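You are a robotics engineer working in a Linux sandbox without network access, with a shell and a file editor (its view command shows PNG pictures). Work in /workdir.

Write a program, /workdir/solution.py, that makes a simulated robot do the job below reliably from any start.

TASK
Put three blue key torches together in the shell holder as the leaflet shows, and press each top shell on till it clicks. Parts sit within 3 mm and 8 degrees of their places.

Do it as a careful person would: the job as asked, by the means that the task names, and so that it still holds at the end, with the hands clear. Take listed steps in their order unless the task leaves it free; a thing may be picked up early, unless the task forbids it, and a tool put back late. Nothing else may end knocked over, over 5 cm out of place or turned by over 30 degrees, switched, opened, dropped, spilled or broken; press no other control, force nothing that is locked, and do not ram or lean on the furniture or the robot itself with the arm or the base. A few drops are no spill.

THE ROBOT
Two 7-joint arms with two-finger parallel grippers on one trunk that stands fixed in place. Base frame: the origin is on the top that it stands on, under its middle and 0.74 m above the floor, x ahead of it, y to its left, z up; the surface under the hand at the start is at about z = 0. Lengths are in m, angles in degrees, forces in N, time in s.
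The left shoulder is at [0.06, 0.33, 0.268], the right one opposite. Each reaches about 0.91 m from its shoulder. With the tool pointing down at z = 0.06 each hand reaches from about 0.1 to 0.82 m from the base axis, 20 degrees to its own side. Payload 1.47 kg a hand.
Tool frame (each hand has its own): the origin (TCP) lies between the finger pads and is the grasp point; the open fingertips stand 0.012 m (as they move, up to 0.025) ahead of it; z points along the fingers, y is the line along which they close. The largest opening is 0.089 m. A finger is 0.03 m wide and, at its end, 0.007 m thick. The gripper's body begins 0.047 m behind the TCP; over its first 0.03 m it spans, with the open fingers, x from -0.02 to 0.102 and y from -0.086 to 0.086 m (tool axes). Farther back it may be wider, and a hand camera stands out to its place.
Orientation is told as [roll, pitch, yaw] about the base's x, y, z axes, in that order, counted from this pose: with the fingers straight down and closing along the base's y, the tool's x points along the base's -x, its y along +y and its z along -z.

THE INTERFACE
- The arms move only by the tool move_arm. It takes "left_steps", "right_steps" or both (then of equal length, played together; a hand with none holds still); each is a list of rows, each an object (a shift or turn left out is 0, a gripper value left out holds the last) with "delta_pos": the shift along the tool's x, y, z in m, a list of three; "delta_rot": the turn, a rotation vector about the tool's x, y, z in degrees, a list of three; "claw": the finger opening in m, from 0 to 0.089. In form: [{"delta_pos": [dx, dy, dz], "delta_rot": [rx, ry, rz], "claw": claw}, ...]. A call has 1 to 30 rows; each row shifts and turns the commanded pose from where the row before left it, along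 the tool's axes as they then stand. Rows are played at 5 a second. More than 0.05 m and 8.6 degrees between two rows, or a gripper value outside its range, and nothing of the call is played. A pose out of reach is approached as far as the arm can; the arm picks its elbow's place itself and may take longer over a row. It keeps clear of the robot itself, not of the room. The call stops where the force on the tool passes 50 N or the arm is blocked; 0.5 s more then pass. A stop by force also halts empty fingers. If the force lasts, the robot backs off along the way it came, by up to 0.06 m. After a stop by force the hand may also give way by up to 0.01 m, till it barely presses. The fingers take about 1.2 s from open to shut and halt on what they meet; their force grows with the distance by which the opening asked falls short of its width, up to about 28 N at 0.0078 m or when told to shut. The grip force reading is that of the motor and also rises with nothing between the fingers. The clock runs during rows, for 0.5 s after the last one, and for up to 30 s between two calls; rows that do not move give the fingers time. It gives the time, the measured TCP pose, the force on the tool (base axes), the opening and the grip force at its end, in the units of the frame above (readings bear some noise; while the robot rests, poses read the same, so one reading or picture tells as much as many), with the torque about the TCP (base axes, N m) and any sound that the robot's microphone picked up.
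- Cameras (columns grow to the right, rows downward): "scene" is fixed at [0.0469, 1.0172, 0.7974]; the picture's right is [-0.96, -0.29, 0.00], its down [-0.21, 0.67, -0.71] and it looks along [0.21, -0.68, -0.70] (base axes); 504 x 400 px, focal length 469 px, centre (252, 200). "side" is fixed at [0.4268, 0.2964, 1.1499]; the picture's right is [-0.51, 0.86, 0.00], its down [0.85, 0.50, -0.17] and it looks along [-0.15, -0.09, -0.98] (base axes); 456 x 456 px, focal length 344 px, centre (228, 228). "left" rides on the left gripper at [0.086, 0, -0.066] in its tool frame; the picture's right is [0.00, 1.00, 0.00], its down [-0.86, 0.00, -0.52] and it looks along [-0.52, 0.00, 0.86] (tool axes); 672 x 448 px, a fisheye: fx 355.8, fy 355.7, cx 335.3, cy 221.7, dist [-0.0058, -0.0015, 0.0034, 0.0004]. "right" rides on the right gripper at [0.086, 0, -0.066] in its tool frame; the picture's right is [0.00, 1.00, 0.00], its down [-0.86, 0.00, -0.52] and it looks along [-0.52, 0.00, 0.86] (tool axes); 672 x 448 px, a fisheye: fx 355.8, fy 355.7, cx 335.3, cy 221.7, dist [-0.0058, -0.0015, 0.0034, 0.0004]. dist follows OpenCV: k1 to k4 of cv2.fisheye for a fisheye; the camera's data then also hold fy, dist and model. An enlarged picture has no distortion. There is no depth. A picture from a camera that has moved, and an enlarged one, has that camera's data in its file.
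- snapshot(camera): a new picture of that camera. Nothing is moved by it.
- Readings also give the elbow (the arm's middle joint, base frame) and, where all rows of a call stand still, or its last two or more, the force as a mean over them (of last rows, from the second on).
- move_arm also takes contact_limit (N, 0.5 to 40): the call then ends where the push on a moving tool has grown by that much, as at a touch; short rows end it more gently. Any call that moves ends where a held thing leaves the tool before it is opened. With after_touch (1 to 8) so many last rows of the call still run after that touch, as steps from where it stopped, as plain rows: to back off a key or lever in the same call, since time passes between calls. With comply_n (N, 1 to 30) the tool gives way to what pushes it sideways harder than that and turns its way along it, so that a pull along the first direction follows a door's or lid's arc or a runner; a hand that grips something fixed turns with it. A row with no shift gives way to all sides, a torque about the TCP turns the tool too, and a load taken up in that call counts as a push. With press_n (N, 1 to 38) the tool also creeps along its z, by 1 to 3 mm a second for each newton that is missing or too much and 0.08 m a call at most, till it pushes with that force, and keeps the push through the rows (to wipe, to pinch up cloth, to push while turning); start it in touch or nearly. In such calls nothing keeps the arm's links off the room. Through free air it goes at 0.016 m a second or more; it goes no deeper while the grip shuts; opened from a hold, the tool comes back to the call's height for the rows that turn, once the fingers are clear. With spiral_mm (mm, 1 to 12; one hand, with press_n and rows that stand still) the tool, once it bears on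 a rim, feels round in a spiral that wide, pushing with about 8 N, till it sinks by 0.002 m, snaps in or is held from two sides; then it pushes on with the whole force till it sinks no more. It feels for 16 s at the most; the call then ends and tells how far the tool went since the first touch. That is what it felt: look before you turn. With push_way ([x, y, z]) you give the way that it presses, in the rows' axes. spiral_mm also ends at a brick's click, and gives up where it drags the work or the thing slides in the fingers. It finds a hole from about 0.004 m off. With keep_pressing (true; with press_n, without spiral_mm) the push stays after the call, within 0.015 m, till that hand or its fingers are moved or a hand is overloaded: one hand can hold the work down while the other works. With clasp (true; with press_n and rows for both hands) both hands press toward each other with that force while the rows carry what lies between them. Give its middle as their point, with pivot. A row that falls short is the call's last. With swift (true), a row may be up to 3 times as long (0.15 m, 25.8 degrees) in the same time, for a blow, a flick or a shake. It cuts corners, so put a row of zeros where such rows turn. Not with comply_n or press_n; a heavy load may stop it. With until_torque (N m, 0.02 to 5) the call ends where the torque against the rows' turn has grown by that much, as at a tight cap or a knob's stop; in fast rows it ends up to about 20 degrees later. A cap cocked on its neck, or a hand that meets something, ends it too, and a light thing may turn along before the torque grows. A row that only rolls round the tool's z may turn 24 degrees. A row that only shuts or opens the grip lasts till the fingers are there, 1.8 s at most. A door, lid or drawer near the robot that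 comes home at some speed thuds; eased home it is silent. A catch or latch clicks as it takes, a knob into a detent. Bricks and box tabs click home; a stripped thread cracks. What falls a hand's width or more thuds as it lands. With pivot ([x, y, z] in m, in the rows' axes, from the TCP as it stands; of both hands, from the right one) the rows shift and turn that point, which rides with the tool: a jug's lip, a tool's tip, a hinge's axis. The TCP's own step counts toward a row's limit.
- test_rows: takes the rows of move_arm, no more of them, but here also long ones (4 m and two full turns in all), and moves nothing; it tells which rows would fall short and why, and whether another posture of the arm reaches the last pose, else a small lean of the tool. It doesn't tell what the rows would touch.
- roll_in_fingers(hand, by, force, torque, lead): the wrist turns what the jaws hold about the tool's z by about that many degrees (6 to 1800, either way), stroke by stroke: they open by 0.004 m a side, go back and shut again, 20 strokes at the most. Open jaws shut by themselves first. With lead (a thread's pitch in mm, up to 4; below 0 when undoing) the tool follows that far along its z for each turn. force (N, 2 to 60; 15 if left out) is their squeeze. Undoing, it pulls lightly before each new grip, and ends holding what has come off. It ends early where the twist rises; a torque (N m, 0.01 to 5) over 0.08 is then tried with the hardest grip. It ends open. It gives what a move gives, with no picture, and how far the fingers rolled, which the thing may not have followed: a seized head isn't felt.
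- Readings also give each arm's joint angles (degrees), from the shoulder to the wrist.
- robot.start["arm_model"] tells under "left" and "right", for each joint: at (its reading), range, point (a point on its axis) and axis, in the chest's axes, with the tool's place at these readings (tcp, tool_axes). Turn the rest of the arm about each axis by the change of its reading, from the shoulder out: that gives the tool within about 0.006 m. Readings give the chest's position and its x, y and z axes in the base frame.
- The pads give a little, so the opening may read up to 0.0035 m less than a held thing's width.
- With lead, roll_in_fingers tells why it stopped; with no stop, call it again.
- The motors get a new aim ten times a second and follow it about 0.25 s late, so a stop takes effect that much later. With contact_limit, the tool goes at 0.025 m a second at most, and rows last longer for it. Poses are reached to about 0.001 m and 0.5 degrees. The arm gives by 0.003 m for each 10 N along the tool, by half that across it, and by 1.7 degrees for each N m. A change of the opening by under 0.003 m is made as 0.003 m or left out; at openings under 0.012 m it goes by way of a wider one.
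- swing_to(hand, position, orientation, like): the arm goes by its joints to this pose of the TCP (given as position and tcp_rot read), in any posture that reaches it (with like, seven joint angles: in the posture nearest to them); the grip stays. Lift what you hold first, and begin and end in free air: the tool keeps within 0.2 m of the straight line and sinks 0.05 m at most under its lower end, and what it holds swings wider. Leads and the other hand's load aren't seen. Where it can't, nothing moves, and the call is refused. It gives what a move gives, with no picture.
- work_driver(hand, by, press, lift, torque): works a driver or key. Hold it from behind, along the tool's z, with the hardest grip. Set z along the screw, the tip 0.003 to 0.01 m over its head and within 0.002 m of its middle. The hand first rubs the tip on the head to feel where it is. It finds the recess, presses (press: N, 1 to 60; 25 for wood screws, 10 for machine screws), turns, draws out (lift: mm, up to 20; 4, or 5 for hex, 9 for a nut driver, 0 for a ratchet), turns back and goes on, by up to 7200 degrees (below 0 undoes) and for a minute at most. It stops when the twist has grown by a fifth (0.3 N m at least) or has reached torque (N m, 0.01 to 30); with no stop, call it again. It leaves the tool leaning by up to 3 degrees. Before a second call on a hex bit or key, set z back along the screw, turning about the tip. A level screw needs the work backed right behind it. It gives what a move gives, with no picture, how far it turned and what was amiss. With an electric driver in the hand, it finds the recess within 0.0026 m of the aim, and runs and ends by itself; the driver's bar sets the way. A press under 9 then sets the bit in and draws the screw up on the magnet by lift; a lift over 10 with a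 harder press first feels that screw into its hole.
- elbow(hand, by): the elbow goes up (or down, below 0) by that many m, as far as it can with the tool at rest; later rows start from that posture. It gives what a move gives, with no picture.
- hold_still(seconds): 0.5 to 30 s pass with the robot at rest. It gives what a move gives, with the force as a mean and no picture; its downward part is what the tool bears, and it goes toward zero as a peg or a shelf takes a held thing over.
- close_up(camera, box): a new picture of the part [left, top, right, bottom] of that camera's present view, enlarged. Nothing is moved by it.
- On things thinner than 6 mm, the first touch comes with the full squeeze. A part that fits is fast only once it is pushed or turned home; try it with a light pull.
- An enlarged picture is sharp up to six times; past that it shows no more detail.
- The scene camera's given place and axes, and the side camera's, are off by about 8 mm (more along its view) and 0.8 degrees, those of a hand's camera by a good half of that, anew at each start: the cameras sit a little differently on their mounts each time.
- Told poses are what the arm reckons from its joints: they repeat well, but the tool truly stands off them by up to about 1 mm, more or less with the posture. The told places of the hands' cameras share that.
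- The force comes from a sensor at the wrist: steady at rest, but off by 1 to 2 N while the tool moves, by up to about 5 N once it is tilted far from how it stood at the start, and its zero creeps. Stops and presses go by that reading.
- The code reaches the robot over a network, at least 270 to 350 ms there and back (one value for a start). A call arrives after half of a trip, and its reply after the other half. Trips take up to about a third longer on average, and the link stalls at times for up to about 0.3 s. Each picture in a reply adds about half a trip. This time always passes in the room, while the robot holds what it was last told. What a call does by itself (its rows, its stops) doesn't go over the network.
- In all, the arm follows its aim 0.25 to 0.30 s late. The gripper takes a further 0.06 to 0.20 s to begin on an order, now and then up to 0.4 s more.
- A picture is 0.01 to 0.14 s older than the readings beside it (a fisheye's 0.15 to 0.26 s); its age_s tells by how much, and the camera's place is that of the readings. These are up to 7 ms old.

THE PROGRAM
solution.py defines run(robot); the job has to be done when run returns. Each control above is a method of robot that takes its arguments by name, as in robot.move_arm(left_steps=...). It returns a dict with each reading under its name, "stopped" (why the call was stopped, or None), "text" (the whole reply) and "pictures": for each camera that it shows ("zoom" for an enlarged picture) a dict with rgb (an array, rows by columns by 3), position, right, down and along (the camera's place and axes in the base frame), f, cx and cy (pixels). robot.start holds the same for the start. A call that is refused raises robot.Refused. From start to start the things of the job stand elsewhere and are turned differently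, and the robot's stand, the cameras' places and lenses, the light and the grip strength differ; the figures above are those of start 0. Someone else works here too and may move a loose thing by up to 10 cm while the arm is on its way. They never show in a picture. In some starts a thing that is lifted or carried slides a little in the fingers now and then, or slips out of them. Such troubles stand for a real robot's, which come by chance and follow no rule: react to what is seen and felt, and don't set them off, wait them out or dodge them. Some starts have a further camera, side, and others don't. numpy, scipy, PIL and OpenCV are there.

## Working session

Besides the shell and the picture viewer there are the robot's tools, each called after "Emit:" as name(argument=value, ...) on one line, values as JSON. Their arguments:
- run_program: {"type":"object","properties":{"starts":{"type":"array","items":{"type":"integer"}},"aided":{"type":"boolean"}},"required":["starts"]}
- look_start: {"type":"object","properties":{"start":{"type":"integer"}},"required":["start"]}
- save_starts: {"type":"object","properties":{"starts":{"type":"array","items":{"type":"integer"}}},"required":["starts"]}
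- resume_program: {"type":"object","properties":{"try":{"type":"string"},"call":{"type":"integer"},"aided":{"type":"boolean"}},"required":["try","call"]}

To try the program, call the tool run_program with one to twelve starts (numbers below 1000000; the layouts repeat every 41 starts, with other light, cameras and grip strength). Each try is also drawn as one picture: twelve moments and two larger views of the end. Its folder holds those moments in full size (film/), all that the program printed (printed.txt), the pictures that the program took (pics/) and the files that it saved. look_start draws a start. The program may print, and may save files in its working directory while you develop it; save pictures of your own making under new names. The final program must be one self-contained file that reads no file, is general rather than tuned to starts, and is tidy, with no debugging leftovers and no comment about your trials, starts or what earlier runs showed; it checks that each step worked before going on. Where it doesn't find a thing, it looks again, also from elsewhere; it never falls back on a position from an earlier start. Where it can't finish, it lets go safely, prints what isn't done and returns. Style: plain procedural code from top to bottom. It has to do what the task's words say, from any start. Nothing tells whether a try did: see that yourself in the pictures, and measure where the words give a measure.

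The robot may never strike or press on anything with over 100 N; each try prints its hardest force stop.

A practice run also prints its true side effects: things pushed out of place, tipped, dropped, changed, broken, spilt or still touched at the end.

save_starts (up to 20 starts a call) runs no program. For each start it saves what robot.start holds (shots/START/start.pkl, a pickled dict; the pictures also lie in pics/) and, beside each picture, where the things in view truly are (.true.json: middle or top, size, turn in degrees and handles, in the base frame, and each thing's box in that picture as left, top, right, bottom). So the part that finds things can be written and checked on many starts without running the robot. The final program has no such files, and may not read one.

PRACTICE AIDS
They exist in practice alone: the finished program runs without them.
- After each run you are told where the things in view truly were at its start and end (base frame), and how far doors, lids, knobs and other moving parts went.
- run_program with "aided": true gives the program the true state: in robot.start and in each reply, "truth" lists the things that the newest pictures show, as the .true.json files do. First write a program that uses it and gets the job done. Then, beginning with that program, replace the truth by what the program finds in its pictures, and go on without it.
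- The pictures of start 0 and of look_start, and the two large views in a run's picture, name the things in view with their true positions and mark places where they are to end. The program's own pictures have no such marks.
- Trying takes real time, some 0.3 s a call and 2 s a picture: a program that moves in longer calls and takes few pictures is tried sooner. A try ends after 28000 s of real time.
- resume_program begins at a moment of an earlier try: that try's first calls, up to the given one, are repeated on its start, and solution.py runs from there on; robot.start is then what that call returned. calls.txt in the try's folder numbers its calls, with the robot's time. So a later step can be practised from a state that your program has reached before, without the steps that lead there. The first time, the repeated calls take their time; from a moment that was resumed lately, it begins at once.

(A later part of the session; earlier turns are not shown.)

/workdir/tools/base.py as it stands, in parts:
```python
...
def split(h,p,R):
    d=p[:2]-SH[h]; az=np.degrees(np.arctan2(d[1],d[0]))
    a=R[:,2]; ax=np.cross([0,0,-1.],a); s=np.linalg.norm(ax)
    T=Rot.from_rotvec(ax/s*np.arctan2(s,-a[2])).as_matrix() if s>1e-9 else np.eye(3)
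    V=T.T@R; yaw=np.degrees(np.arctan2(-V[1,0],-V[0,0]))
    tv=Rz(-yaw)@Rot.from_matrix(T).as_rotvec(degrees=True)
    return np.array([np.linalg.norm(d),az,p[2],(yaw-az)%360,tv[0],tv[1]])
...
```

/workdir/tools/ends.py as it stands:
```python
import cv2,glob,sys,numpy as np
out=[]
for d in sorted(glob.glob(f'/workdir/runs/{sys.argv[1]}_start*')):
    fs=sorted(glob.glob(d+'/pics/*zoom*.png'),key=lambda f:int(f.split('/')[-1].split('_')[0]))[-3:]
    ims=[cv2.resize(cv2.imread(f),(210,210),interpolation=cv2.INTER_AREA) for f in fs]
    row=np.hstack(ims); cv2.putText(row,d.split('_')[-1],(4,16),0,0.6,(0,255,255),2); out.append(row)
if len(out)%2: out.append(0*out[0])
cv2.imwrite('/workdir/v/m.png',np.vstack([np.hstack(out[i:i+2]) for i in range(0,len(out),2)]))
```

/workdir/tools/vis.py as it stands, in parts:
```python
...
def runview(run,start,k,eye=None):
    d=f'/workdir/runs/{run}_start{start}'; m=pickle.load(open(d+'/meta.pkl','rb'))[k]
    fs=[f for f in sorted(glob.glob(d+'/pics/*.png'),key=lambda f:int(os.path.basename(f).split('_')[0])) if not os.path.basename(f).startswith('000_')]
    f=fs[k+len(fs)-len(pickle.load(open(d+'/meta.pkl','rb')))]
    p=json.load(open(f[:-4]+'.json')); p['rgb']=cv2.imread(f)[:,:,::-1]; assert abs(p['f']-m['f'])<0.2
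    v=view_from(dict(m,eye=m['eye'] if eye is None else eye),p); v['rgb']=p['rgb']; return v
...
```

View /workdir/v/m.png

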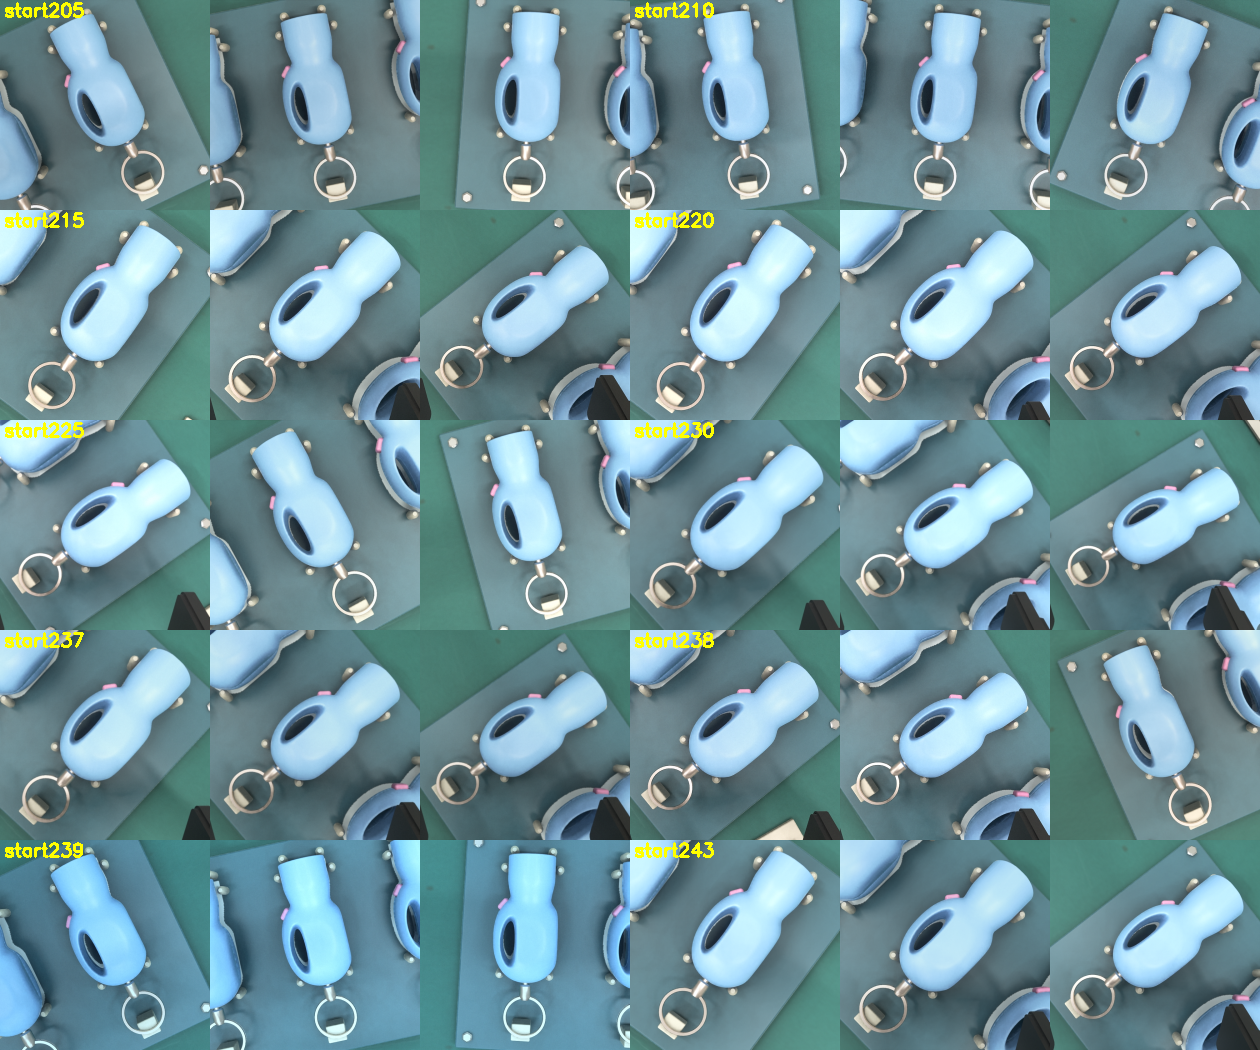

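```bash
cd /workdir && for d in runs/097_*; do echo "== $d"; grep -vE '^[0-9]+ [0-9.]+ s (move_arm|snapshot|close_up|swing_to|test_rows)$' $d/calls.txt | cut -c1-170 | head -40; done | head -230
```

```text
== runs/097_start205
== runs/097_start210
== runs/097_start215
== runs/097_start220
== runs/097_start225
== runs/097_start230
== runs/097_start237
== runs/097_start238
== runs/097_start239
== runs/097_start243
```

```bash
cd /workdir && for d in runs/097_*; do echo "$d: $(grep snapshot $d/calls.txt | awk '{printf "%s(%d) ", $1, $2}')"; done; ls runs/097_start215/pics | wc -l; ls runs/097_start215/pics | sed -n 1,20p | tr '\n' ' '; ls runs/097_start215/film; cat tools/odd.sh; cat tools/build.sh
```

```text
runs/097_start205: 1(0) 2(0) 11(23) 13(26) 15(29) 63(139) 76(179) 81(191) 85(204) 89(216) 229(521) 
runs/097_start210: 1(0) 2(0) 11(24) 13(27) 15(30) 61(129) 69(154) 78(176) 82(186) 85(196) 
runs/097_start215: 1(0) 2(0) 8(13) 10(16) 12(19) 51(106) 60(132) 62(137) 70(160) 72(165) 76(180) 80(188) 84(200) 89(209) 93(220) 95(224) 97(228) 102(241) 104(246) 106(253) 110(263) 
runs/097_start220: 1(0) 2(0) 9(18) 11(21) 13(24) 55(117) 64(144) 66(148) 73(164) 75(169) 79(185) 83(193) 
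runs/097_start225: 1(0) 2(0) 11(24) 13(26) 15(30) 59(132) 70(163) 73(169) 77(184) 79(189) 550(1202) 558(1232) 612(1372) 
runs/097_start230: 1(0) 2(0) 9(20) 11(22) 13(25) 52(112) 63(141) 65(146) 70(161) 72(166) 77(188) 81(195) 
runs/097_start237: 1(0) 2(0) 9(19) 11(21) 13(24) 55(120) 65(149) 67(153) 72(166) 74(172) 80(193) 84(202) 99(242) 105(255) 201(486) 
runs/097_start238: 1(0) 2(0) 10(20) 12(23) 14(26) 58(125) 69(155) 71(160) 77(180) 79(185) 85(210) 89(219) 93(226) 96(232) 101(246) 103(250) 105(254) 107(260) 109(266) 111(273) 115(284) 118(289) 121(294) 130(311) 165(406) 449(996) 574(1261) 644(1420) 
runs/097_start239: 1(0) 2(0) 11(23) 13(26) 15(29) 51(110) 65(150) 69(165) 73(177) 76(183) 250(557) 
runs/097_start243: 1(0) 2(0) 8(14) 10(16) 12(19) 51(105) 60(133) 62(138) 68(152) 70(158) 77(181) 81(190) 482(1075) 
276
000_left.json 000_left.png 000_right.json 000_right.png 000_scene.json 000_scene.png 000_side.json 000_side.png 001_left.json 001_left.png 002_right.json 002_right.png 010_left.json 010_left.png 012_left.json 012_left.png 015_left.json 015_left.png 021_zoom.json 021_zoom.png 00_0s.png
01_38s.png
02_98s.png
03_145s.png
04_216s.png
05_304s.png
06_479s.png
07_658s.png
08_812s.png
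09_952s.png
10_1174s.png
11_1347s.png
#!/bin/bash
# odd.sh run_prefix : unusual lines of each log
for d in /workdir/runs/$1_start*; do echo "== $(basename $d) $(cat $d/printed.txt | head -5 | cut -c1-200 | tr '\n' ' ')"; grep -n "STUCK\|FAILED\|LOST\|BAD\|MISPL\|NO WAY\|GIVING\|SHORT\|SEARCH\|hunt\|REFUSED\|ASKEW\|NO CLICK\|ROLL\|SPIRAL\|blocked" $d/log.txt | sed 's/  */ /g; s/\[ /[/g' | cut -c1-150 | head -${2:-14}; done
#!/bin/bash
# build.sh [-r run_dir call] [dev files...]
cd /workdir
R=""
if [ "$1" = "-r" ]; then R="$2"; C="$3"; shift 3; fi
cat src/[0-8]*.py "$@" > solution.py
if [ -n "$R" ]; then
  F=runs/$R/world_$C.pkl; [ -f $F ] || F=runs/$R/world.pkl
  printf "\nRESUME_CALL = $C\nRESUME_WORLD = '%s'\n" "$(base64 -w0 $F)" >> solution.py
fi
python -m py_compile solution.py && wc -l solution.py
```

```bash
cd /workdir && cat > tools/lost.py <<'EOF'
"""lost.py RUN: the pictures round each search in mid-job."""
import cv2, glob, sys, numpy as np, re
rows = []
for d in sorted(glob.glob(f'/workdir/runs/{sys.argv[1]}_start*')):
    calls = [l.split() for l in open(d + '/calls.txt')]
    pics = sorted((f for f in glob.glob(d + '/pics/*.png') if not f.split('/')[-1].startswith('000')), key=lambda f: int(f.split('/')[-1].split('_')[0]))
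    shots = [c for c in calls if c[3] in ('snapshot', 'close_up')]
    if len(pics) != len(shots): print(d, len(pics), len(shots))
    for k, c in enumerate(shots):
        if c[3] == 'snapshot' and float(c[1]) > 330:
            ims = []
            for j in range(k - 3, k + 3):
                im = cv2.imread(pics[min(j, len(pics) - 1)])
                ims.append(cv2.resize(im, (270 if j == k else 180, 180), interpolation=cv2.INTER_AREA))
            row = np.hstack(ims)
            cv2.putText(row, '%s c%s p%s' % (d.split('start')[-1], c[0], pics[k].split('/')[-1][:-4]), (4, 16), 0, 0.55, (0, 255, 255), 2)
            rows.append(row)
for n in range(0, len(rows), 6):
    cv2.imwrite('/workdir/v/lost%d.png' % (n // 6), np.vstack(rows[n:n + 6]))
print(len(rows))
EOF
python tools/lost.py 097
```

```text
11
```

View /workdir/v/lost0.png

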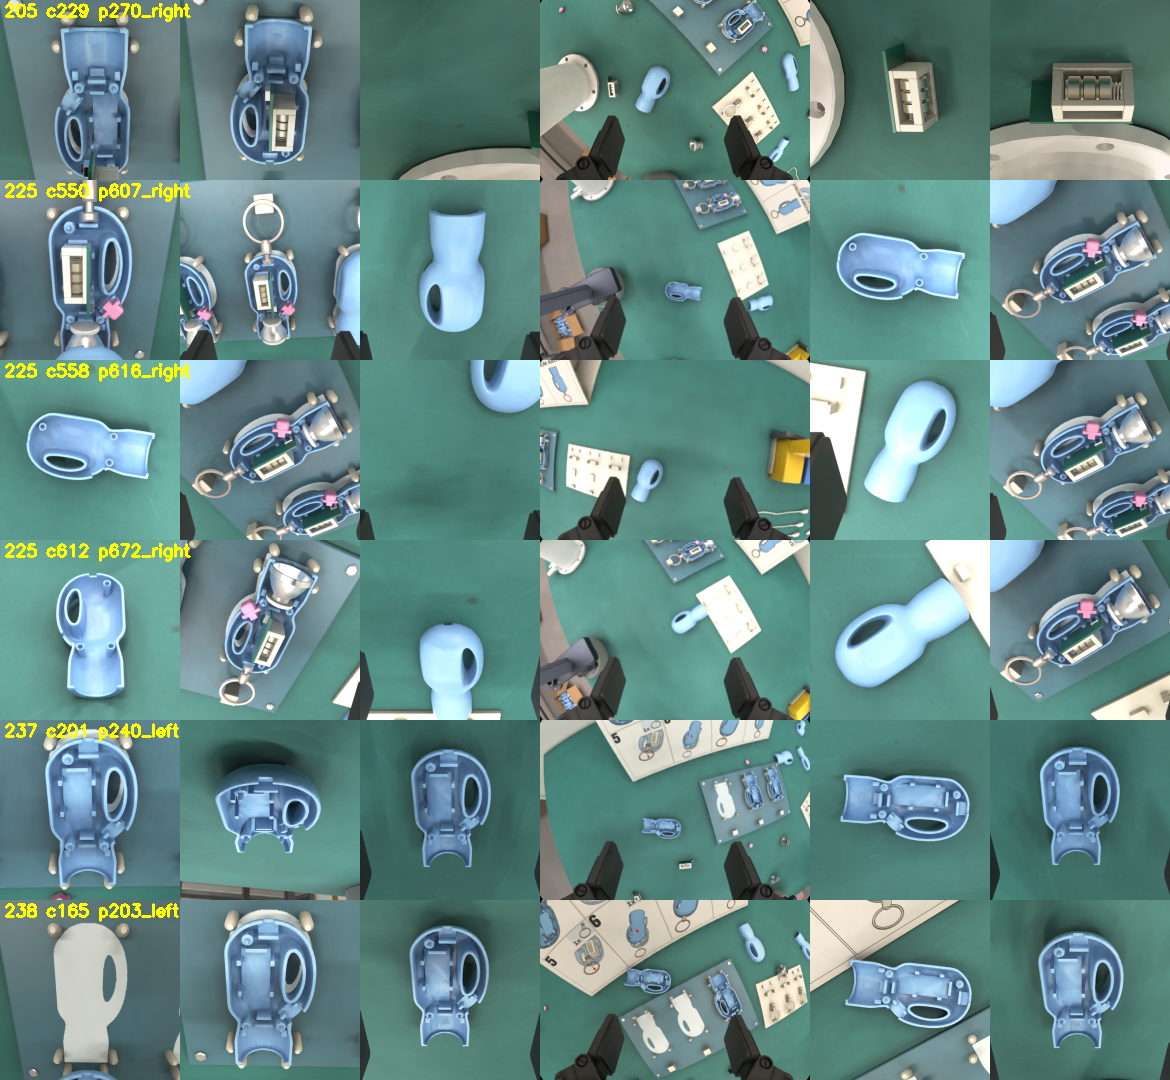

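View /workdir/v/lost1.png

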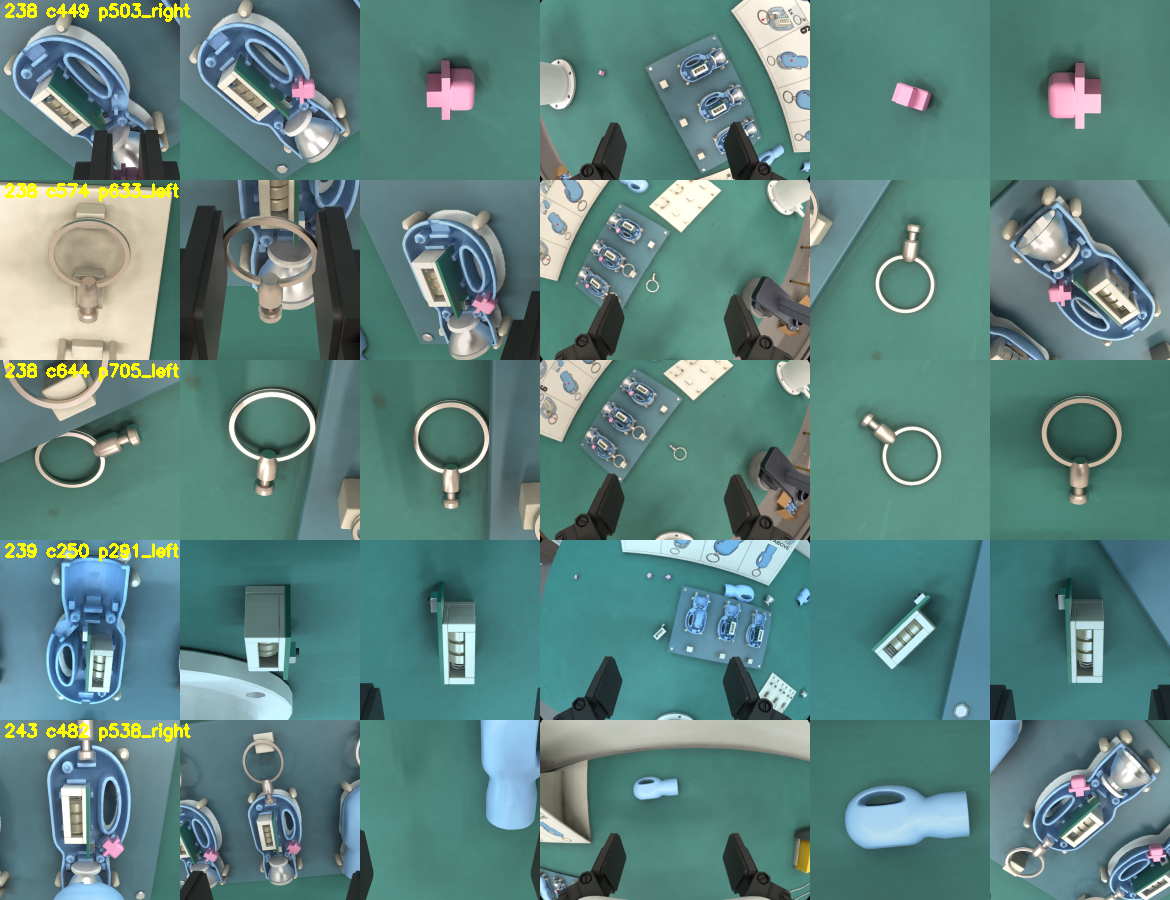

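```bash
cd /workdir && cp solution.py /tmp/final_v2.py && rm -rf /tmp/src_v2 && cp -r src /tmp/src_v2 && cmp solution.py runs/097_start205/solution.py
```

```text
(no output)
```

Emit:
run_program(starts=[247,249,253,255,258,260,263,268,273,275,281,286])

```text
start 247: the program ran to its end; ended at 1331 s after 617 calls; force stops 0; side effects: none; picture: runs/098_start247/film.png
truly, at the start (base frame, m): bottom shell middle [0.57, 0.243, 0.01], turned -179.0 degrees; cell module middle [0.586, 0.348, 0.009], turned 164.0 degrees; lamp reflector middle [0.225, -0.356, 0.012], turned 50.0 degrees; large button middle [0.249, 0.14, 0.004], turned -79.0 degrees; swivel ring middle [0.135, -0.018, 0.013], turned 20.0 degrees; bottom shell middle [0.325, 0.304, 0.01], turned 173.0 degrees; cell module middle [0.187, 0.431, 0.009], turned 103.0 degrees; lamp reflector middle [0.524, -0.305, 0.012], turned -78.0 degrees; large button middle [0.271, 0.381, 0.004], turned -78.0 degrees; swivel ring middle [0.154, -0.071, 0.013], turned 20.0 degrees; bottom shell middle [0.509, 0.43, 0.01], turned 51.0 degrees; cell module middle [0.398, 0.415, 0.009], turned -126.0 degrees; lamp reflector middle [0.333, -0.092, 0.012], turned 130.0 degrees; large button middle [0.311, 0.41, 0.004], turned 121.0 degrees; swivel ring middle [0.174, -0.123, 0.013], turned 20.0 degrees; top shell middle [0.448, -0.113, 0.008], turned -12.0 degrees
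truly, at the end (base frame, m): bottom shell middle [0.384, 0.153, 0.018], turned 1.0 degrees; cell module middle [0.377, 0.067, 0.024], turned 1.0 degrees; swivel ring middle [0.323, -0.01, 0.024], turned 0.0 degrees; bottom shell middle [0.384, -0.008, 0.018], turned 0.0 degrees; cell module middle [0.377, 0.147, 0.024], turned 1.0 degrees; large button middle [0.392, 0.166, 0.024], turned -36.0 degrees; swivel ring middle [0.323, 0.069, 0.024], turned 1.0 degrees; bottom shell middle [0.384, 0.073, 0.018], turned 1.0 degrees; cell module middle [0.376, -0.013, 0.024], turned 0.0 degrees; lamp reflector middle [0.415, 0.15, 0.024], turned 0.0 degrees; large button middle [0.392, 0.086, 0.024], turned -39.0 degrees; swivel ring middle [0.324, 0.15, 0.024], turned 2.0 degrees; top shell middle [0.384, 0.073, 0.032], turned 1.0 degrees; top shell middle [0.384, -0.008, 0.032], turned 0.0 degrees; top shell middle [0.384, 0.153, 0.032], turned 1.0 degrees

start 249: the program ran to its end; ended at 1294 s after 608 calls; force stops 0; side effects: none; picture: runs/098_start249/film.png
truly, at the start (base frame, m): bottom shell middle [0.183, 0.261, 0.01], turned 128.0 degrees; cell module middle [0.155, 0.442, 0.009], turned -55.0 degrees; lamp reflector middle [0.265, 0.273, 0.012], turned 79.0 degrees; large button middle [0.498, 0.422, 0.004], turned -62.0 degrees; swivel ring middle [0.304, 0.072, 0.013], turned -3.0 degrees; bottom shell middle [0.083, 0.513, 0.01], turned -93.0 degrees; cell module middle [0.284, 0.639, 0.009], turned -95.0 degrees; lamp reflector middle [0.132, 0.129, 0.012], turned -134.0 degrees; large button middle [0.479, 0.619, 0.004], turned -82.0 degrees; swivel ring middle [0.301, 0.016, 0.013], turned -3.0 degrees; bottom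 shell middle [0.433, 0.53, 0.01], turned 57.0 degrees; cell module middle [0.251, 0.544, 0.009], turned -15.0 degrees; lamp reflector middle [0.158, -0.121, 0.012], turned 88.0 degrees; large button middle [0.294, 0.568, 0.004], turned 95.0 degrees; swivel ring middle [0.299, -0.039, 0.013], turned -3.0 degrees; top shell middle [0.483, 0.346, 0.008], turned 73.0 degrees
truly, at the end (base frame, m): bottom shell middle [0.384, 0.353, 0.018], turned 0.0 degrees; cell module middle [0.376, 0.347, 0.024], turned -1.0 degrees; lamp reflector middle [0.415, 0.191, 0.024], turned 0.0 degrees; large button middle [0.392, 0.365, 0.024], turned -38.0 degrees; swivel ring middle [0.323, 0.19, 0.024], turned 2.0 degrees; bottom shell middle [0.384, 0.273, 0.018], turned 1.0 degrees; cell module middle [0.376, 0.187, 0.024], turned 0.0 degrees; lamp reflector middle [0.415, 0.271, 0.024], turned 0.0 degrees; large button middle [0.391, 0.286, 0.024], turned -39.0 degrees; swivel ring middle [0.324, 0.27, 0.024], turned 2.0 degrees; bottom shell middle [0.384, 0.193, 0.018], turned 1.0 degrees; cell module middle [0.377, 0.268, 0.024], turned 1.0 degrees; lamp reflector middle [0.415, 0.349, 0.024], turned 1.0 degrees; swivel ring middle [0.323, 0.35, 0.024], turned 1.0 degrees; top shell middle [0.384, 0.193, 0.032], turned 1.0 degrees; top shell middle [0.384, 0.273, 0.032], turned 1.0 degrees

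start 253: the program ran to its end; ended at 1165 s after 552 calls; force stops 0; side effects: none; picture: runs/098_start253/film.png
truly, at the start (base frame, m): bottom shell middle [0.331, 0.254, 0.01], turned -5.0 degrees; cell module middle [0.55, 0.402, 0.009], turned -45.0 degrees; lamp reflector middle [0.369, -0.144, 0.012], turned 27.0 degrees; large button middle [0.259, 0.307, 0.004], turned 39.0 degrees; swivel ring middle [0.262, -0.133, 0.013], turned -4.0 degrees; bottom shell middle [0.277, 0.401, 0.01], turned 93.0 degrees; cell module middle [0.48, 0.229, 0.009], turned -119.0 degrees; lamp reflector middle [0.131, -0.195, 0.011], turned -148.0 degrees; large button middle [0.417, 0.267, 0.004], turned 12.0 degrees; swivel ring middle [0.257, -0.189, 0.013], turned -4.0 degrees; bottom shell middle [0.462, 0.482, 0.01], turned 92.0 degrees; cell module middle [0.466, 0.341, 0.009], turned -85.0 degrees; lamp reflector middle [0.305, -0.09, 0.012], turned 30.0 degrees; large button middle [0.341, 0.335, 0.004], turned -85.0 degrees; swivel ring middle [0.253, -0.245, 0.013], turned -4.0 degrees; top shell middle [0.145, 0.09, 0.008], turned 67.0 degrees
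truly, at the end (base frame, m): bottom shell middle [0.384, 0.073, 0.018], turned 0.0 degrees; cell module middle [0.377, 0.147, 0.024], turned 1.0 degrees; lamp reflector middle [0.415, 0.15, 0.024], turned 1.0 degrees; large button middle [0.392, 0.086, 0.024], turned -39.0 degrees; swivel ring middle [0.324, -0.01, 0.024], turned 2.0 degrees; bottom shell middle [0.384, 0.153, 0.018], turned 1.0 degrees; lamp reflector middle [0.415, -0.01, 0.024], turned 0.0 degrees; large button middle [0.392, 0.166, 0.024], turned -37.0 degrees; swivel ring middle [0.323, 0.071, 0.024], turned 0.0 degrees; bottom shell middle [0.384, -0.007, 0.018], turned 1.0 degrees; cell module middle [0.377, -0.013, 0.024], turned 0.0 degrees; lamp reflector middle [0.415, 0.07, 0.024], turned 0.0 degrees; large button middle [0.392, 0.006, 0.024], turned -39.0 degrees; swivel ring middle [0.324, 0.15, 0.024], turned 2.0 degrees; top shell middle [0.384, -0.007, 0.032], turned 1.0 degrees; top shell middle [0.384, 0.073, 0.032], turned 0.0 degrees

start 255: the program ran to its end; ended at 1305 s after 595 calls; force stops 0; side effects: none; picture: runs/098_start255/film.png
truly, at the start (base frame, m): bottom shell middle [0.004, 0.502, 0.01], turned -165.0 degrees; cell module middle [0.315, 0.596, 0.009], turned 79.0 degrees; lamp reflector middle [0.068, 0.035, 0.012], turned -37.0 degrees; large button middle [0.439, 0.47, 0.004], turned 18.0 degrees; swivel ring middle [0.227, 0.009, 0.013], turned 4.0 degrees; bottom shell middle [0.246, 0.476, 0.01], turned 3.0 degrees; cell module middle [0.438, 0.359, 0.009], turned 16.0 degrees; lamp reflector middle [0.171, 0.089, 0.011], turned -55.0 degrees; large button middle [0.564, 0.462, 0.004], turned -131.0 degrees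; swivel ring middle [0.231, -0.047, 0.013], turned 4.0 degrees; bottom shell middle [0.377, 0.483, 0.01], turned 90.0 degrees; cell module middle [0.431, 0.252, 0.009], turned 152.0 degrees; lamp reflector middle [0.195, 0.167, 0.012], turned -137.0 degrees; large button middle [0.097, 0.469, 0.004], turned -10.0 degrees; swivel ring middle [0.235, -0.103, 0.013], turned 4.0 degrees; top shell middle [0.395, 0.0, 0.008], turned -16.0 degrees
truly, at the end (base frame, m): bottom shell middle [0.335, 0.302, 0.018], turned 2.0 degrees; cell module middle [0.326, 0.138, 0.024], turned 1.0 degrees; lamp reflector middle [0.365, 0.141, 0.024], turned 1.0 degrees; large button middle [0.342, 0.156, 0.024], turned -37.0 degrees; swivel ring middle [0.273, 0.14, 0.024], turned 3.0 degrees; bottom shell middle [0.333, 0.224, 0.018], turned 0.0 degrees; cell module middle [0.325, 0.218, 0.024], turned 0.0 degrees; lamp reflector middle [0.364, 0.221, 0.024], turned -1.0 degrees; large button middle [0.342, 0.316, 0.024], turned -39.0 degrees; swivel ring middle [0.274, 0.3, 0.024], turned 1.0 degrees; bottom shell middle [0.334, 0.144, 0.018], turned 0.0 degrees; cell module middle [0.327, 0.297, 0.024], turned 2.0 degrees; lamp reflector middle [0.365, 0.3, 0.024], turned 1.0 degrees; large button middle [0.341, 0.237, 0.024], turned -37.0 degrees; swivel ring middle [0.273, 0.221, 0.024], turned 3.0 degrees; top shell middle [0.333, 0.224, 0.032], turned 0.0 degrees

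start 258: the program ran to its end; ended at 1388 s after 623 calls; force stops 0; side effects: none; picture: runs/098_start258/film.png
truly, at the start (base frame, m): bottom shell middle [0.292, 0.316, 0.01], turned -19.0 degrees; cell module middle [0.383, 0.472, 0.009], turned 39.0 degrees; lamp reflector middle [0.093, 0.001, 0.011], turned 86.0 degrees; large button middle [0.453, 0.059, 0.004], turned 74.0 degrees; swivel ring middle [0.276, -0.064, 0.013], turned -1.0 degrees; bottom shell middle [0.288, 0.452, 0.01], turned -66.0 degrees; cell module middle [0.209, 0.559, 0.009], turned -120.0 degrees; lamp reflector middle [0.173, 0.181, 0.012], turned -108.0 degrees; large button middle [0.203, 0.39, 0.004], turned -164.0 degrees; swivel ring middle [0.275, -0.12, 0.013], turned -1.0 degrees; bottom shell middle [0.412, 0.531, 0.01], turned -3.0 degrees; cell module middle [0.438, 0.233, 0.009], turned -135.0 degrees; lamp reflector middle [0.148, -0.038, 0.012], turned 24.0 degrees; swivel ring middle [0.274, -0.176, 0.013], turned -1.0 degrees; top shell middle [0.155, -0.194, 0.008], turned -109.0 degrees; top shell middle [0.458, -0.199, 0.008], turned 175.0 degrees
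truly, at the end (base frame, m): bottom shell middle [0.335, 0.122, 0.018], turned 1.0 degrees; cell module middle [0.325, 0.038, 0.024], turned 1.0 degrees; lamp reflector middle [0.365, 0.119, 0.024], turned 1.0 degrees; large button middle [0.343, 0.135, 0.024], turned -39.0 degrees; swivel ring middle [0.273, 0.041, 0.024], turned -1.0 degrees; bottom shell middle [0.333, 0.044, 0.018], turned 0.0 degrees; cell module middle [0.327, 0.116, 0.024], turned 1.0 degrees; lamp reflector middle [0.364, 0.04, 0.024], turned 2.0 degrees; swivel ring middle [0.274, 0.119, 0.024], turned 0.0 degrees; bottom shell middle [0.335, 0.202, 0.018], turned 1.0 degrees; cell module middle [0.327, 0.196, 0.024], turned 2.0 degrees; lamp reflector middle [0.366, 0.2, 0.024], turned 1.0 degrees; large button middle [0.342, 0.215, 0.024], turned -38.0 degrees; swivel ring middle [0.274, 0.199, 0.024], turned 1.0 degrees; top shell middle [0.333, 0.044, 0.032], turned 0.0 degrees; top shell middle [0.335, 0.122, 0.032], turned 1.0 degrees

start 260: the program ran to its end; ended at 1386 s after 628 calls; force stops 0; side effects: none; picture: runs/098_start260/film.png
truly, at the start (base frame, m): bottom shell middle [0.157, 0.232, 0.01], turned 114.0 degrees; cell module middle [0.182, 0.06, 0.009], turned 114.0 degrees; lamp reflector middle [0.211, -0.085, 0.012], turned 77.0 degrees; large button middle [0.453, 0.411, 0.004], turned -168.0 degrees; swivel ring middle [0.263, -0.145, 0.013], turned 10.0 degrees; bottom shell middle [0.534, 0.382, 0.01], turned -65.0 degrees; cell module middle [0.36, 0.275, 0.009], turned 164.0 degrees; lamp reflector middle [0.484, 0.024, 0.012], turned -9.0 degrees; large button middle [0.221, 0.268, 0.004], turned -144.0 degrees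; swivel ring middle [0.273, -0.2, 0.013], turned 10.0 degrees; bottom shell middle [0.355, 0.385, 0.01], turned 35.0 degrees; cell module middle [0.498, 0.137, 0.009], turned -105.0 degrees; lamp reflector middle [0.272, -0.077, 0.012], turned -5.0 degrees; large button middle [0.254, 0.159, 0.004], turned 174.0 degrees; swivel ring middle [0.282, -0.255, 0.013], turned 10.0 degrees; top shell middle [0.465, -0.114, 0.008], turned -145.0 degrees
truly, at the end (base frame, m): bottom shell middle [0.384, 0.153, 0.018], turned 0.0 degrees; cell module middle [0.377, 0.147, 0.024], turned 0.0 degrees; lamp reflector middle [0.415, 0.15, 0.024], turned 0.0 degrees; large button middle [0.393, 0.005, 0.024], turned -38.0 degrees; swivel ring middle [0.324, -0.011, 0.024], turned 0.0 degrees; bottom shell middle [0.385, 0.073, 0.018], turned 1.0 degrees; cell module middle [0.377, -0.014, 0.024], turned 0.0 degrees; lamp reflector middle [0.415, 0.07, 0.024], turned 0.0 degrees; large button middle [0.392, 0.166, 0.024], turned -39.0 degrees; swivel ring middle [0.324, 0.07, 0.024], turned 2.0 degrees; bottom shell middle [0.385, -0.008, 0.018], turned 1.0 degrees; cell module middle [0.377, 0.067, 0.024], turned 1.0 degrees; lamp reflector middle [0.416, -0.011, 0.024], turned 1.0 degrees; large button middle [0.393, 0.085, 0.024], turned -38.0 degrees; swivel ring middle [0.323, 0.15, 0.024], turned 0.0 degrees; top shell middle [0.384, 0.153, 0.032], turned 0.0 degrees

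start 263: the program ran to its end; ended at 1232 s after 587 calls; force stops 0; side effects: none; picture: runs/098_start263/film.png
truly, at the start (base frame, m): bottom shell middle [0.302, 0.388, 0.01], turned -26.0 degrees; cell module middle [0.113, 0.451, 0.009], turned 39.0 degrees; lamp reflector middle [0.251, 0.226, 0.012], turned -51.0 degrees; large button middle [0.421, 0.404, 0.004], turned -108.0 degrees; swivel ring middle [0.234, -0.035, 0.013], turned -17.0 degrees; bottom shell middle [0.146, 0.577, 0.01], turned 10.0 degrees; cell module middle [0.187, 0.38, 0.009], turned -50.0 degrees; lamp reflector middle [0.209, 0.205, 0.012], turned 144.0 degrees; large button middle [0.463, 0.167, 0.004], turned 72.0 degrees; swivel ring middle [0.217, -0.089, 0.013], turned -17.0 degrees; bottom shell middle [0.51, 0.442, 0.01], turned -3.0 degrees; cell module middle [0.403, 0.533, 0.009], turned 88.0 degrees; lamp reflector middle [0.369, -0.09, 0.012], turned -100.0 degrees; large button middle [0.184, 0.25, 0.004], turned -109.0 degrees; swivel ring middle [0.201, -0.142, 0.013], turned -17.0 degrees; top shell middle [0.443, 0.002, 0.008], turned 59.0 degrees
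truly, at the end (base frame, m): bottom shell middle [0.384, 0.093, 0.018], turned 0.0 degrees; lamp reflector middle [0.415, 0.169, 0.024], turned 2.0 degrees; large button middle [0.391, 0.106, 0.024], turned -39.0 degrees; swivel ring middle [0.323, 0.169, 0.024], turned 1.0 degrees; bottom shell middle [0.385, 0.252, 0.018], turned 1.0 degrees; cell module middle [0.377, 0.246, 0.024], turned 1.0 degrees; lamp reflector middle [0.414, 0.09, 0.024], turned 0.0 degrees; large button middle [0.392, 0.185, 0.024], turned -37.0 degrees; swivel ring middle [0.324, 0.25, 0.024], turned 0.0 degrees; bottom shell middle [0.385, 0.172, 0.018], turned 1.0 degrees; cell module middle [0.376, 0.088, 0.024], turned 0.0 degrees; lamp reflector middle [0.415, 0.249, 0.024], turned 0.0 degrees; large button middle [0.393, 0.265, 0.024], turned -39.0 degrees; swivel ring middle [0.323, 0.092, 0.024], turned 0.0 degrees; top shell middle [0.385, 0.172, 0.032], turned 1.0 degrees; top shell middle [0.384, 0.093, 0.032], turned 0.0 degrees

start 268: the program ran to its end; ended at 1867 s after 814 calls; force stops 0; side effects: none; picture: runs/098_start268/film.png
truly, at the start (base frame, m): bottom shell middle [0.196, 0.016, 0.01], turned -135.0 degrees; cell module middle [0.406, 0.197, 0.009], turned -99.0 degrees; lamp reflector middle [0.035, -0.216, 0.012], turned -20.0 degrees; large button middle [0.186, 0.345, 0.004], turned 176.0 degrees; swivel ring middle [0.263, -0.267, 0.013], turned 1.0 degrees; bottom shell middle [0.203, 0.247, 0.01], turned 126.0 degrees; cell module middle [0.43, 0.256, 0.009], turned -147.0 degrees; lamp reflector middle [0.481, -0.123, 0.012], turned -15.0 degrees; large button middle [0.564, 0.223, 0.004], turned 89.0 degrees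; swivel ring middle [0.264, -0.323, 0.013], turned 1.0 degrees; bottom shell middle [0.34, 0.364, 0.01], turned -157.0 degrees; cell module middle [0.074, 0.223, 0.009], turned 178.0 degrees; lamp reflector middle [0.459, -0.056, 0.011], turned 2.0 degrees; large button middle [0.457, 0.102, 0.004], turned -8.0 degrees; swivel ring middle [0.265, -0.379, 0.013], turned 1.0 degrees; top shell middle [0.457, -0.214, 0.008], turned -2.0 degrees
truly, at the end (base frame, m): bottom shell middle [0.385, -0.108, 0.018], turned 1.0 degrees; cell module middle [0.377, -0.114, 0.024], turned 1.0 degrees; lamp reflector middle [0.416, -0.03, 0.024], turned -2.0 degrees; large button middle [0.392, 0.065, 0.024], turned -38.0 degrees; swivel ring middle [0.324, 0.05, 0.024], turned 5.0 degrees; bottom shell middle [0.385, 0.053, 0.018], turned 1.0 degrees; cell module middle [0.377, -0.032, 0.024], turned -1.0 degrees; lamp reflector middle [0.415, 0.05, 0.024], turned 1.0 degrees; large button middle [0.392, -0.095, 0.024], turned -36.0 degrees; swivel ring middle [0.324, -0.11, 0.024], turned 1.0 degrees; bottom shell middle [0.385, -0.027, 0.018], turned -1.0 degrees; cell module middle [0.377, 0.047, 0.024], turned 1.0 degrees; lamp reflector middle [0.415, -0.111, 0.024], turned 2.0 degrees; large button middle [0.393, -0.014, 0.024], turned -40.0 degrees; swivel ring middle [0.324, -0.027, 0.024], turned -1.0 degrees; top shell middle [0.385, -0.027, 0.032], turned -1.0 degrees

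start 273: the program ran to its end; ended at 1968 s after 893 calls; force stops 0; side effects: none; picture: runs/098_start273/film.png
truly, at the start (base frame, m): bottom shell middle [0.374, 0.272, 0.01], turned 147.0 degrees; cell module middle [0.175, 0.049, 0.009], turned 110.0 degrees; lamp reflector middle [0.144, -0.018, 0.012], turned -66.0 degrees; large button middle [0.366, 0.145, 0.004], turned 178.0 degrees; swivel ring middle [0.207, -0.227, 0.013], turned 3.0 degrees; bottom shell middle [0.095, 0.105, 0.01], turned -146.0 degrees; cell module middle [0.287, 0.206, 0.009], turned 58.0 degrees; lamp reflector middle [0.371, -0.485, 0.012], turned 7.0 degrees; large button middle [0.409, 0.128, 0.004], turned -159.0 degrees; swivel ring middle [0.21, -0.283, 0.013], turned 3.0 degrees; bottom shell middle [0.228, 0.406, 0.01], turned -14.0 degrees; cell module middle [0.209, 0.311, 0.009], turned -153.0 degrees; lamp reflector middle [0.159, -0.124, 0.012], turned 17.0 degrees; large button middle [0.097, 0.021, 0.004], turned -110.0 degrees; swivel ring middle [0.214, -0.339, 0.013], turned 3.0 degrees; top shell middle [0.363, -0.388, 0.008], turned -163.0 degrees
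truly, at the end (base frame, m): bottom shell middle [0.334, -0.107, 0.018], turned -1.0 degrees; cell module middle [0.327, 0.046, 0.025], turned 1.0 degrees; lamp reflector middle [0.365, -0.11, 0.024], turned -1.0 degrees; large button middle [0.342, -0.094, 0.024], turned -41.0 degrees; swivel ring middle [0.274, 0.049, 0.024], turned -2.0 degrees; bottom shell middle [0.333, -0.026, 0.018], turned 1.0 degrees; cell module middle [0.326, -0.112, 0.024], turned 0.0 degrees; lamp reflector middle [0.365, 0.049, 0.024], turned 2.0 degrees; large button middle [0.341, -0.013, 0.024], turned -39.0 degrees; swivel ring middle [0.272, -0.029, 0.024], turned 5.0 degrees; bottom shell middle [0.335, 0.051, 0.018], turned 1.0 degrees; cell module middle [0.325, -0.032, 0.024], turned 1.0 degrees; lamp reflector middle [0.364, -0.029, 0.024], turned 0.0 degrees; large button middle [0.342, 0.064, 0.023], turned -38.0 degrees; swivel ring middle [0.273, -0.108, 0.024], turned -2.0 degrees; top shell middle [0.334, -0.107, 0.032], turned -1.0 degrees

start 275: the program ran to its end; ended at 1189 s after 569 calls; force stops 0; side effects: none; picture: runs/098_start275/film.png
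truly, at the start (base frame, m): bottom shell middle [0.206, 0.242, 0.01], turned -23.0 degrees; cell module middle [0.215, 0.125, 0.009], turned -65.0 degrees; lamp reflector middle [0.359, -0.272, 0.012], turned 37.0 degrees; large button middle [0.153, 0.076, 0.004], turned 15.0 degrees; swivel ring middle [0.288, -0.031, 0.013], turned -5.0 degrees; bottom shell middle [0.404, 0.606, 0.01], turned 110.0 degrees; cell module middle [0.544, 0.519, 0.009], turned -41.0 degrees; lamp reflector middle [0.458, 0.11, 0.011], turned -2.0 degrees; large button middle [0.22, 0.371, 0.004], turned 56.0 degrees; swivel ring middle [0.283, -0.087, 0.013], turned -5.0 degrees; bottom shell middle [0.396, 0.432, 0.01], turned 77.0 degrees; cell module middle [0.111, 0.252, 0.009], turned -167.0 degrees; lamp reflector middle [0.212, -0.155, 0.012], turned 178.0 degrees; large button middle [0.151, 0.466, 0.004], turned 73.0 degrees; swivel ring middle [0.279, -0.143, 0.013], turned -5.0 degrees; top shell middle [0.449, 0.004, 0.008], turned -163.0 degrees
truly, at the end (base frame, m): bottom shell middle [0.384, 0.253, 0.018], turned 1.0 degrees; cell module middle [0.377, 0.247, 0.024], turned 1.0 degrees; lamp reflector middle [0.415, 0.17, 0.024], turned 0.0 degrees; large button middle [0.392, 0.266, 0.024], turned -39.0 degrees; swivel ring middle [0.323, 0.091, 0.024], turned -1.0 degrees; bottom shell middle [0.385, 0.092, 0.018], turned 1.0 degrees; cell module middle [0.377, 0.086, 0.024], turned 1.0 degrees; lamp reflector middle [0.416, 0.09, 0.024], turned 0.0 degrees; large button middle [0.392, 0.185, 0.024], turned -38.0 degrees; swivel ring middle [0.323, 0.172, 0.024], turned 0.0 degrees; bottom shell middle [0.384, 0.173, 0.018], turned 0.0 degrees; cell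 module middle [0.376, 0.167, 0.024], turned 0.0 degrees; lamp reflector middle [0.415, 0.25, 0.024], turned 0.0 degrees; swivel ring middle [0.323, 0.25, 0.024], turned 1.0 degrees; top shell middle [0.385, 0.092, 0.032], turned 1.0 degrees; top shell middle [0.384, 0.173, 0.032], turned 0.0 degrees

start 281: the program ran to its end; ended at 1463 s after 690 calls; force stops 0; side effects: none; picture: runs/098_start281/film.png
truly, at the start (base frame, m): bottom shell middle [0.481, 0.461, 0.01], turned 10.0 degrees; cell module middle [0.271, 0.303, 0.009], turned 3.0 degrees; lamp reflector middle [0.215, 0.051, 0.012], turned 121.0 degrees; large button middle [0.483, 0.378, 0.004], turned 92.0 degrees; swivel ring middle [0.268, -0.129, 0.013], turned 0.0 degrees; bottom shell middle [0.331, 0.485, 0.01], turned -21.0 degrees; cell module middle [0.421, 0.309, 0.009], turned 177.0 degrees; lamp reflector middle [0.458, -0.098, 0.012], turned -126.0 degrees; large button middle [0.171, 0.339, 0.004], turned -145.0 degrees; swivel ring middle [0.268, -0.185, 0.013], turned 0.0 degrees; bottom shell middle [0.113, 0.193, 0.01], turned -73.0 degrees; cell module middle [0.291, 0.365, 0.009], turned -56.0 degrees; lamp reflector middle [0.433, -0.17, 0.012], turned 27.0 degrees; large button middle [0.342, 0.339, 0.004], turned 21.0 degrees; swivel ring middle [0.268, -0.241, 0.013], turned 0.0 degrees; top shell middle [0.19, -0.001, 0.008], turned -174.0 degrees
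truly, at the end (base frame, m): bottom shell middle [0.385, 0.073, 0.018], turned 0.0 degrees; cell module middle [0.377, 0.067, 0.024], turned 0.0 degrees; lamp reflector middle [0.415, -0.01, 0.024], turned -1.0 degrees; large button middle [0.392, 0.086, 0.024], turned -38.0 degrees; swivel ring middle [0.323, -0.01, 0.024], turned 1.0 degrees; bottom shell middle [0.384, -0.007, 0.018], turned 0.0 degrees; cell module middle [0.376, 0.148, 0.024], turned 1.0 degrees; lamp reflector middle [0.416, 0.07, 0.024], turned 0.0 degrees; large button middle [0.391, 0.166, 0.024], turned -39.0 degrees; swivel ring middle [0.324, 0.071, 0.024], turned 0.0 degrees; bottom shell middle [0.384, 0.153, 0.018], turned 1.0 degrees; cell module middle [0.377, -0.013, 0.024], turned 0.0 degrees; lamp reflector middle [0.414, 0.151, 0.024], turned 1.0 degrees; swivel ring middle [0.323, 0.151, 0.024], turned 1.0 degrees; top shell middle [0.384, 0.153, 0.032], turned 1.0 degrees; top shell middle [0.384, -0.007, 0.032], turned 0.0 degrees

start 286: the program ran to its end; ended at 1215 s after 562 calls; force stops 0; side effects: none; picture: runs/098_start286/film.png
truly, at the start (base frame, m): bottom shell middle [0.385, 0.335, 0.01], turned -22.0 degrees; cell module middle [0.237, 0.107, 0.009], turned 100.0 degrees; lamp reflector middle [0.465, 0.093, 0.012], turned -6.0 degrees; large button middle [0.117, 0.143, 0.004], turned 126.0 degrees; swivel ring middle [0.264, -0.016, 0.013], turned -5.0 degrees; bottom shell middle [0.349, 0.444, 0.01], turned -75.0 degrees; cell module middle [0.434, 0.463, 0.009], turned -47.0 degrees; lamp reflector middle [0.254, 0.182, 0.011], turned -165.0 degrees; large button middle [0.17, 0.369, 0.004], turned -39.0 degrees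; swivel ring middle [0.26, -0.072, 0.013], turned -5.0 degrees; bottom shell middle [0.316, 0.551, 0.01], turned -150.0 degrees; cell module middle [0.218, 0.346, 0.009], turned 108.0 degrees; lamp reflector middle [0.185, -0.022, 0.012], turned -111.0 degrees; large button middle [0.136, 0.503, 0.004], turned 86.0 degrees; swivel ring middle [0.255, -0.127, 0.013], turned -5.0 degrees; top shell middle [0.413, -0.064, 0.008], turned -171.0 degrees
truly, at the end (base frame, m): bottom shell middle [0.384, 0.253, 0.018], turned 0.0 degrees; cell module middle [0.376, 0.248, 0.024], turned 0.0 degrees; lamp reflector middle [0.415, 0.169, 0.024], turned 1.0 degrees; large button middle [0.392, 0.266, 0.024], turned -38.0 degrees; swivel ring middle [0.324, 0.17, 0.024], turned 1.0 degrees; bottom shell middle [0.385, 0.093, 0.018], turned 1.0 degrees; cell module middle [0.377, 0.087, 0.024], turned 1.0 degrees; lamp reflector middle [0.416, 0.09, 0.024], turned 2.0 degrees; large button middle [0.393, 0.185, 0.024], turned -39.0 degrees; swivel ring middle [0.324, 0.251, 0.024], turned 0.0 degrees; bottom shell middle [0.385, 0.172, 0.018], turned 1.0 degrees; cell module middle [0.377, 0.166, 0.024], turned 1.0 degrees; lamp reflector middle [0.415, 0.25, 0.024], turned 0.0 degrees; swivel ring middle [0.324, 0.09, 0.024], turned 0.0 degrees; top shell middle [0.385, 0.172, 0.032], turned 1.0 degrees; top shell middle [0.384, 0.253, 0.032], turned 0.0 degrees
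```

```bash
cd /workdir && cmp solution.py /tmp/final_v2.py && cmp solution.py runs/098_start286/solution.py && echo same-file; python tools/ends.py 098; for d in runs/098_*; do echo "$d: printed=[$(head -5 $d/printed.txt)] searches: $(grep snapshot $d/calls.txt | awk '$2>330{printf "%s(%d) ", $1, $2}')"; done; rm -f v/lost*.png; python tools/lost.py 098; ls v/lost*
```

```text
same-file
runs/098_start247: printed=[] searches: 171(410) 
runs/098_start249: printed=[] searches: 
runs/098_start253: printed=[] searches: 
runs/098_start255: printed=[] searches: 
runs/098_start258: printed=[] searches: 
runs/098_start260: printed=[] searches: 
runs/098_start263: printed=[] searches: 146(340) 
runs/098_start268: printed=[] searches: 492(1068) 504(1079) 551(1186) 558(1198) 563(1234) 568(1270) 621(1385) 627(1396) 675(1523) 773(1778) 
runs/098_start273: printed=[] searches: 225(499) 555(1172) 563(1183) 722(1543) 750(1617) 844(1851) 
runs/098_start275: printed=[] searches: 
runs/098_start281: printed=[] searches: 199(452) 277(610) 600(1272) 606(1283) 621(1317) 634(1343) 
runs/098_start286: printed=[] searches: 
24
v/lost0.png
v/lost1.png
v/lost2.png
v/lost3.png
```

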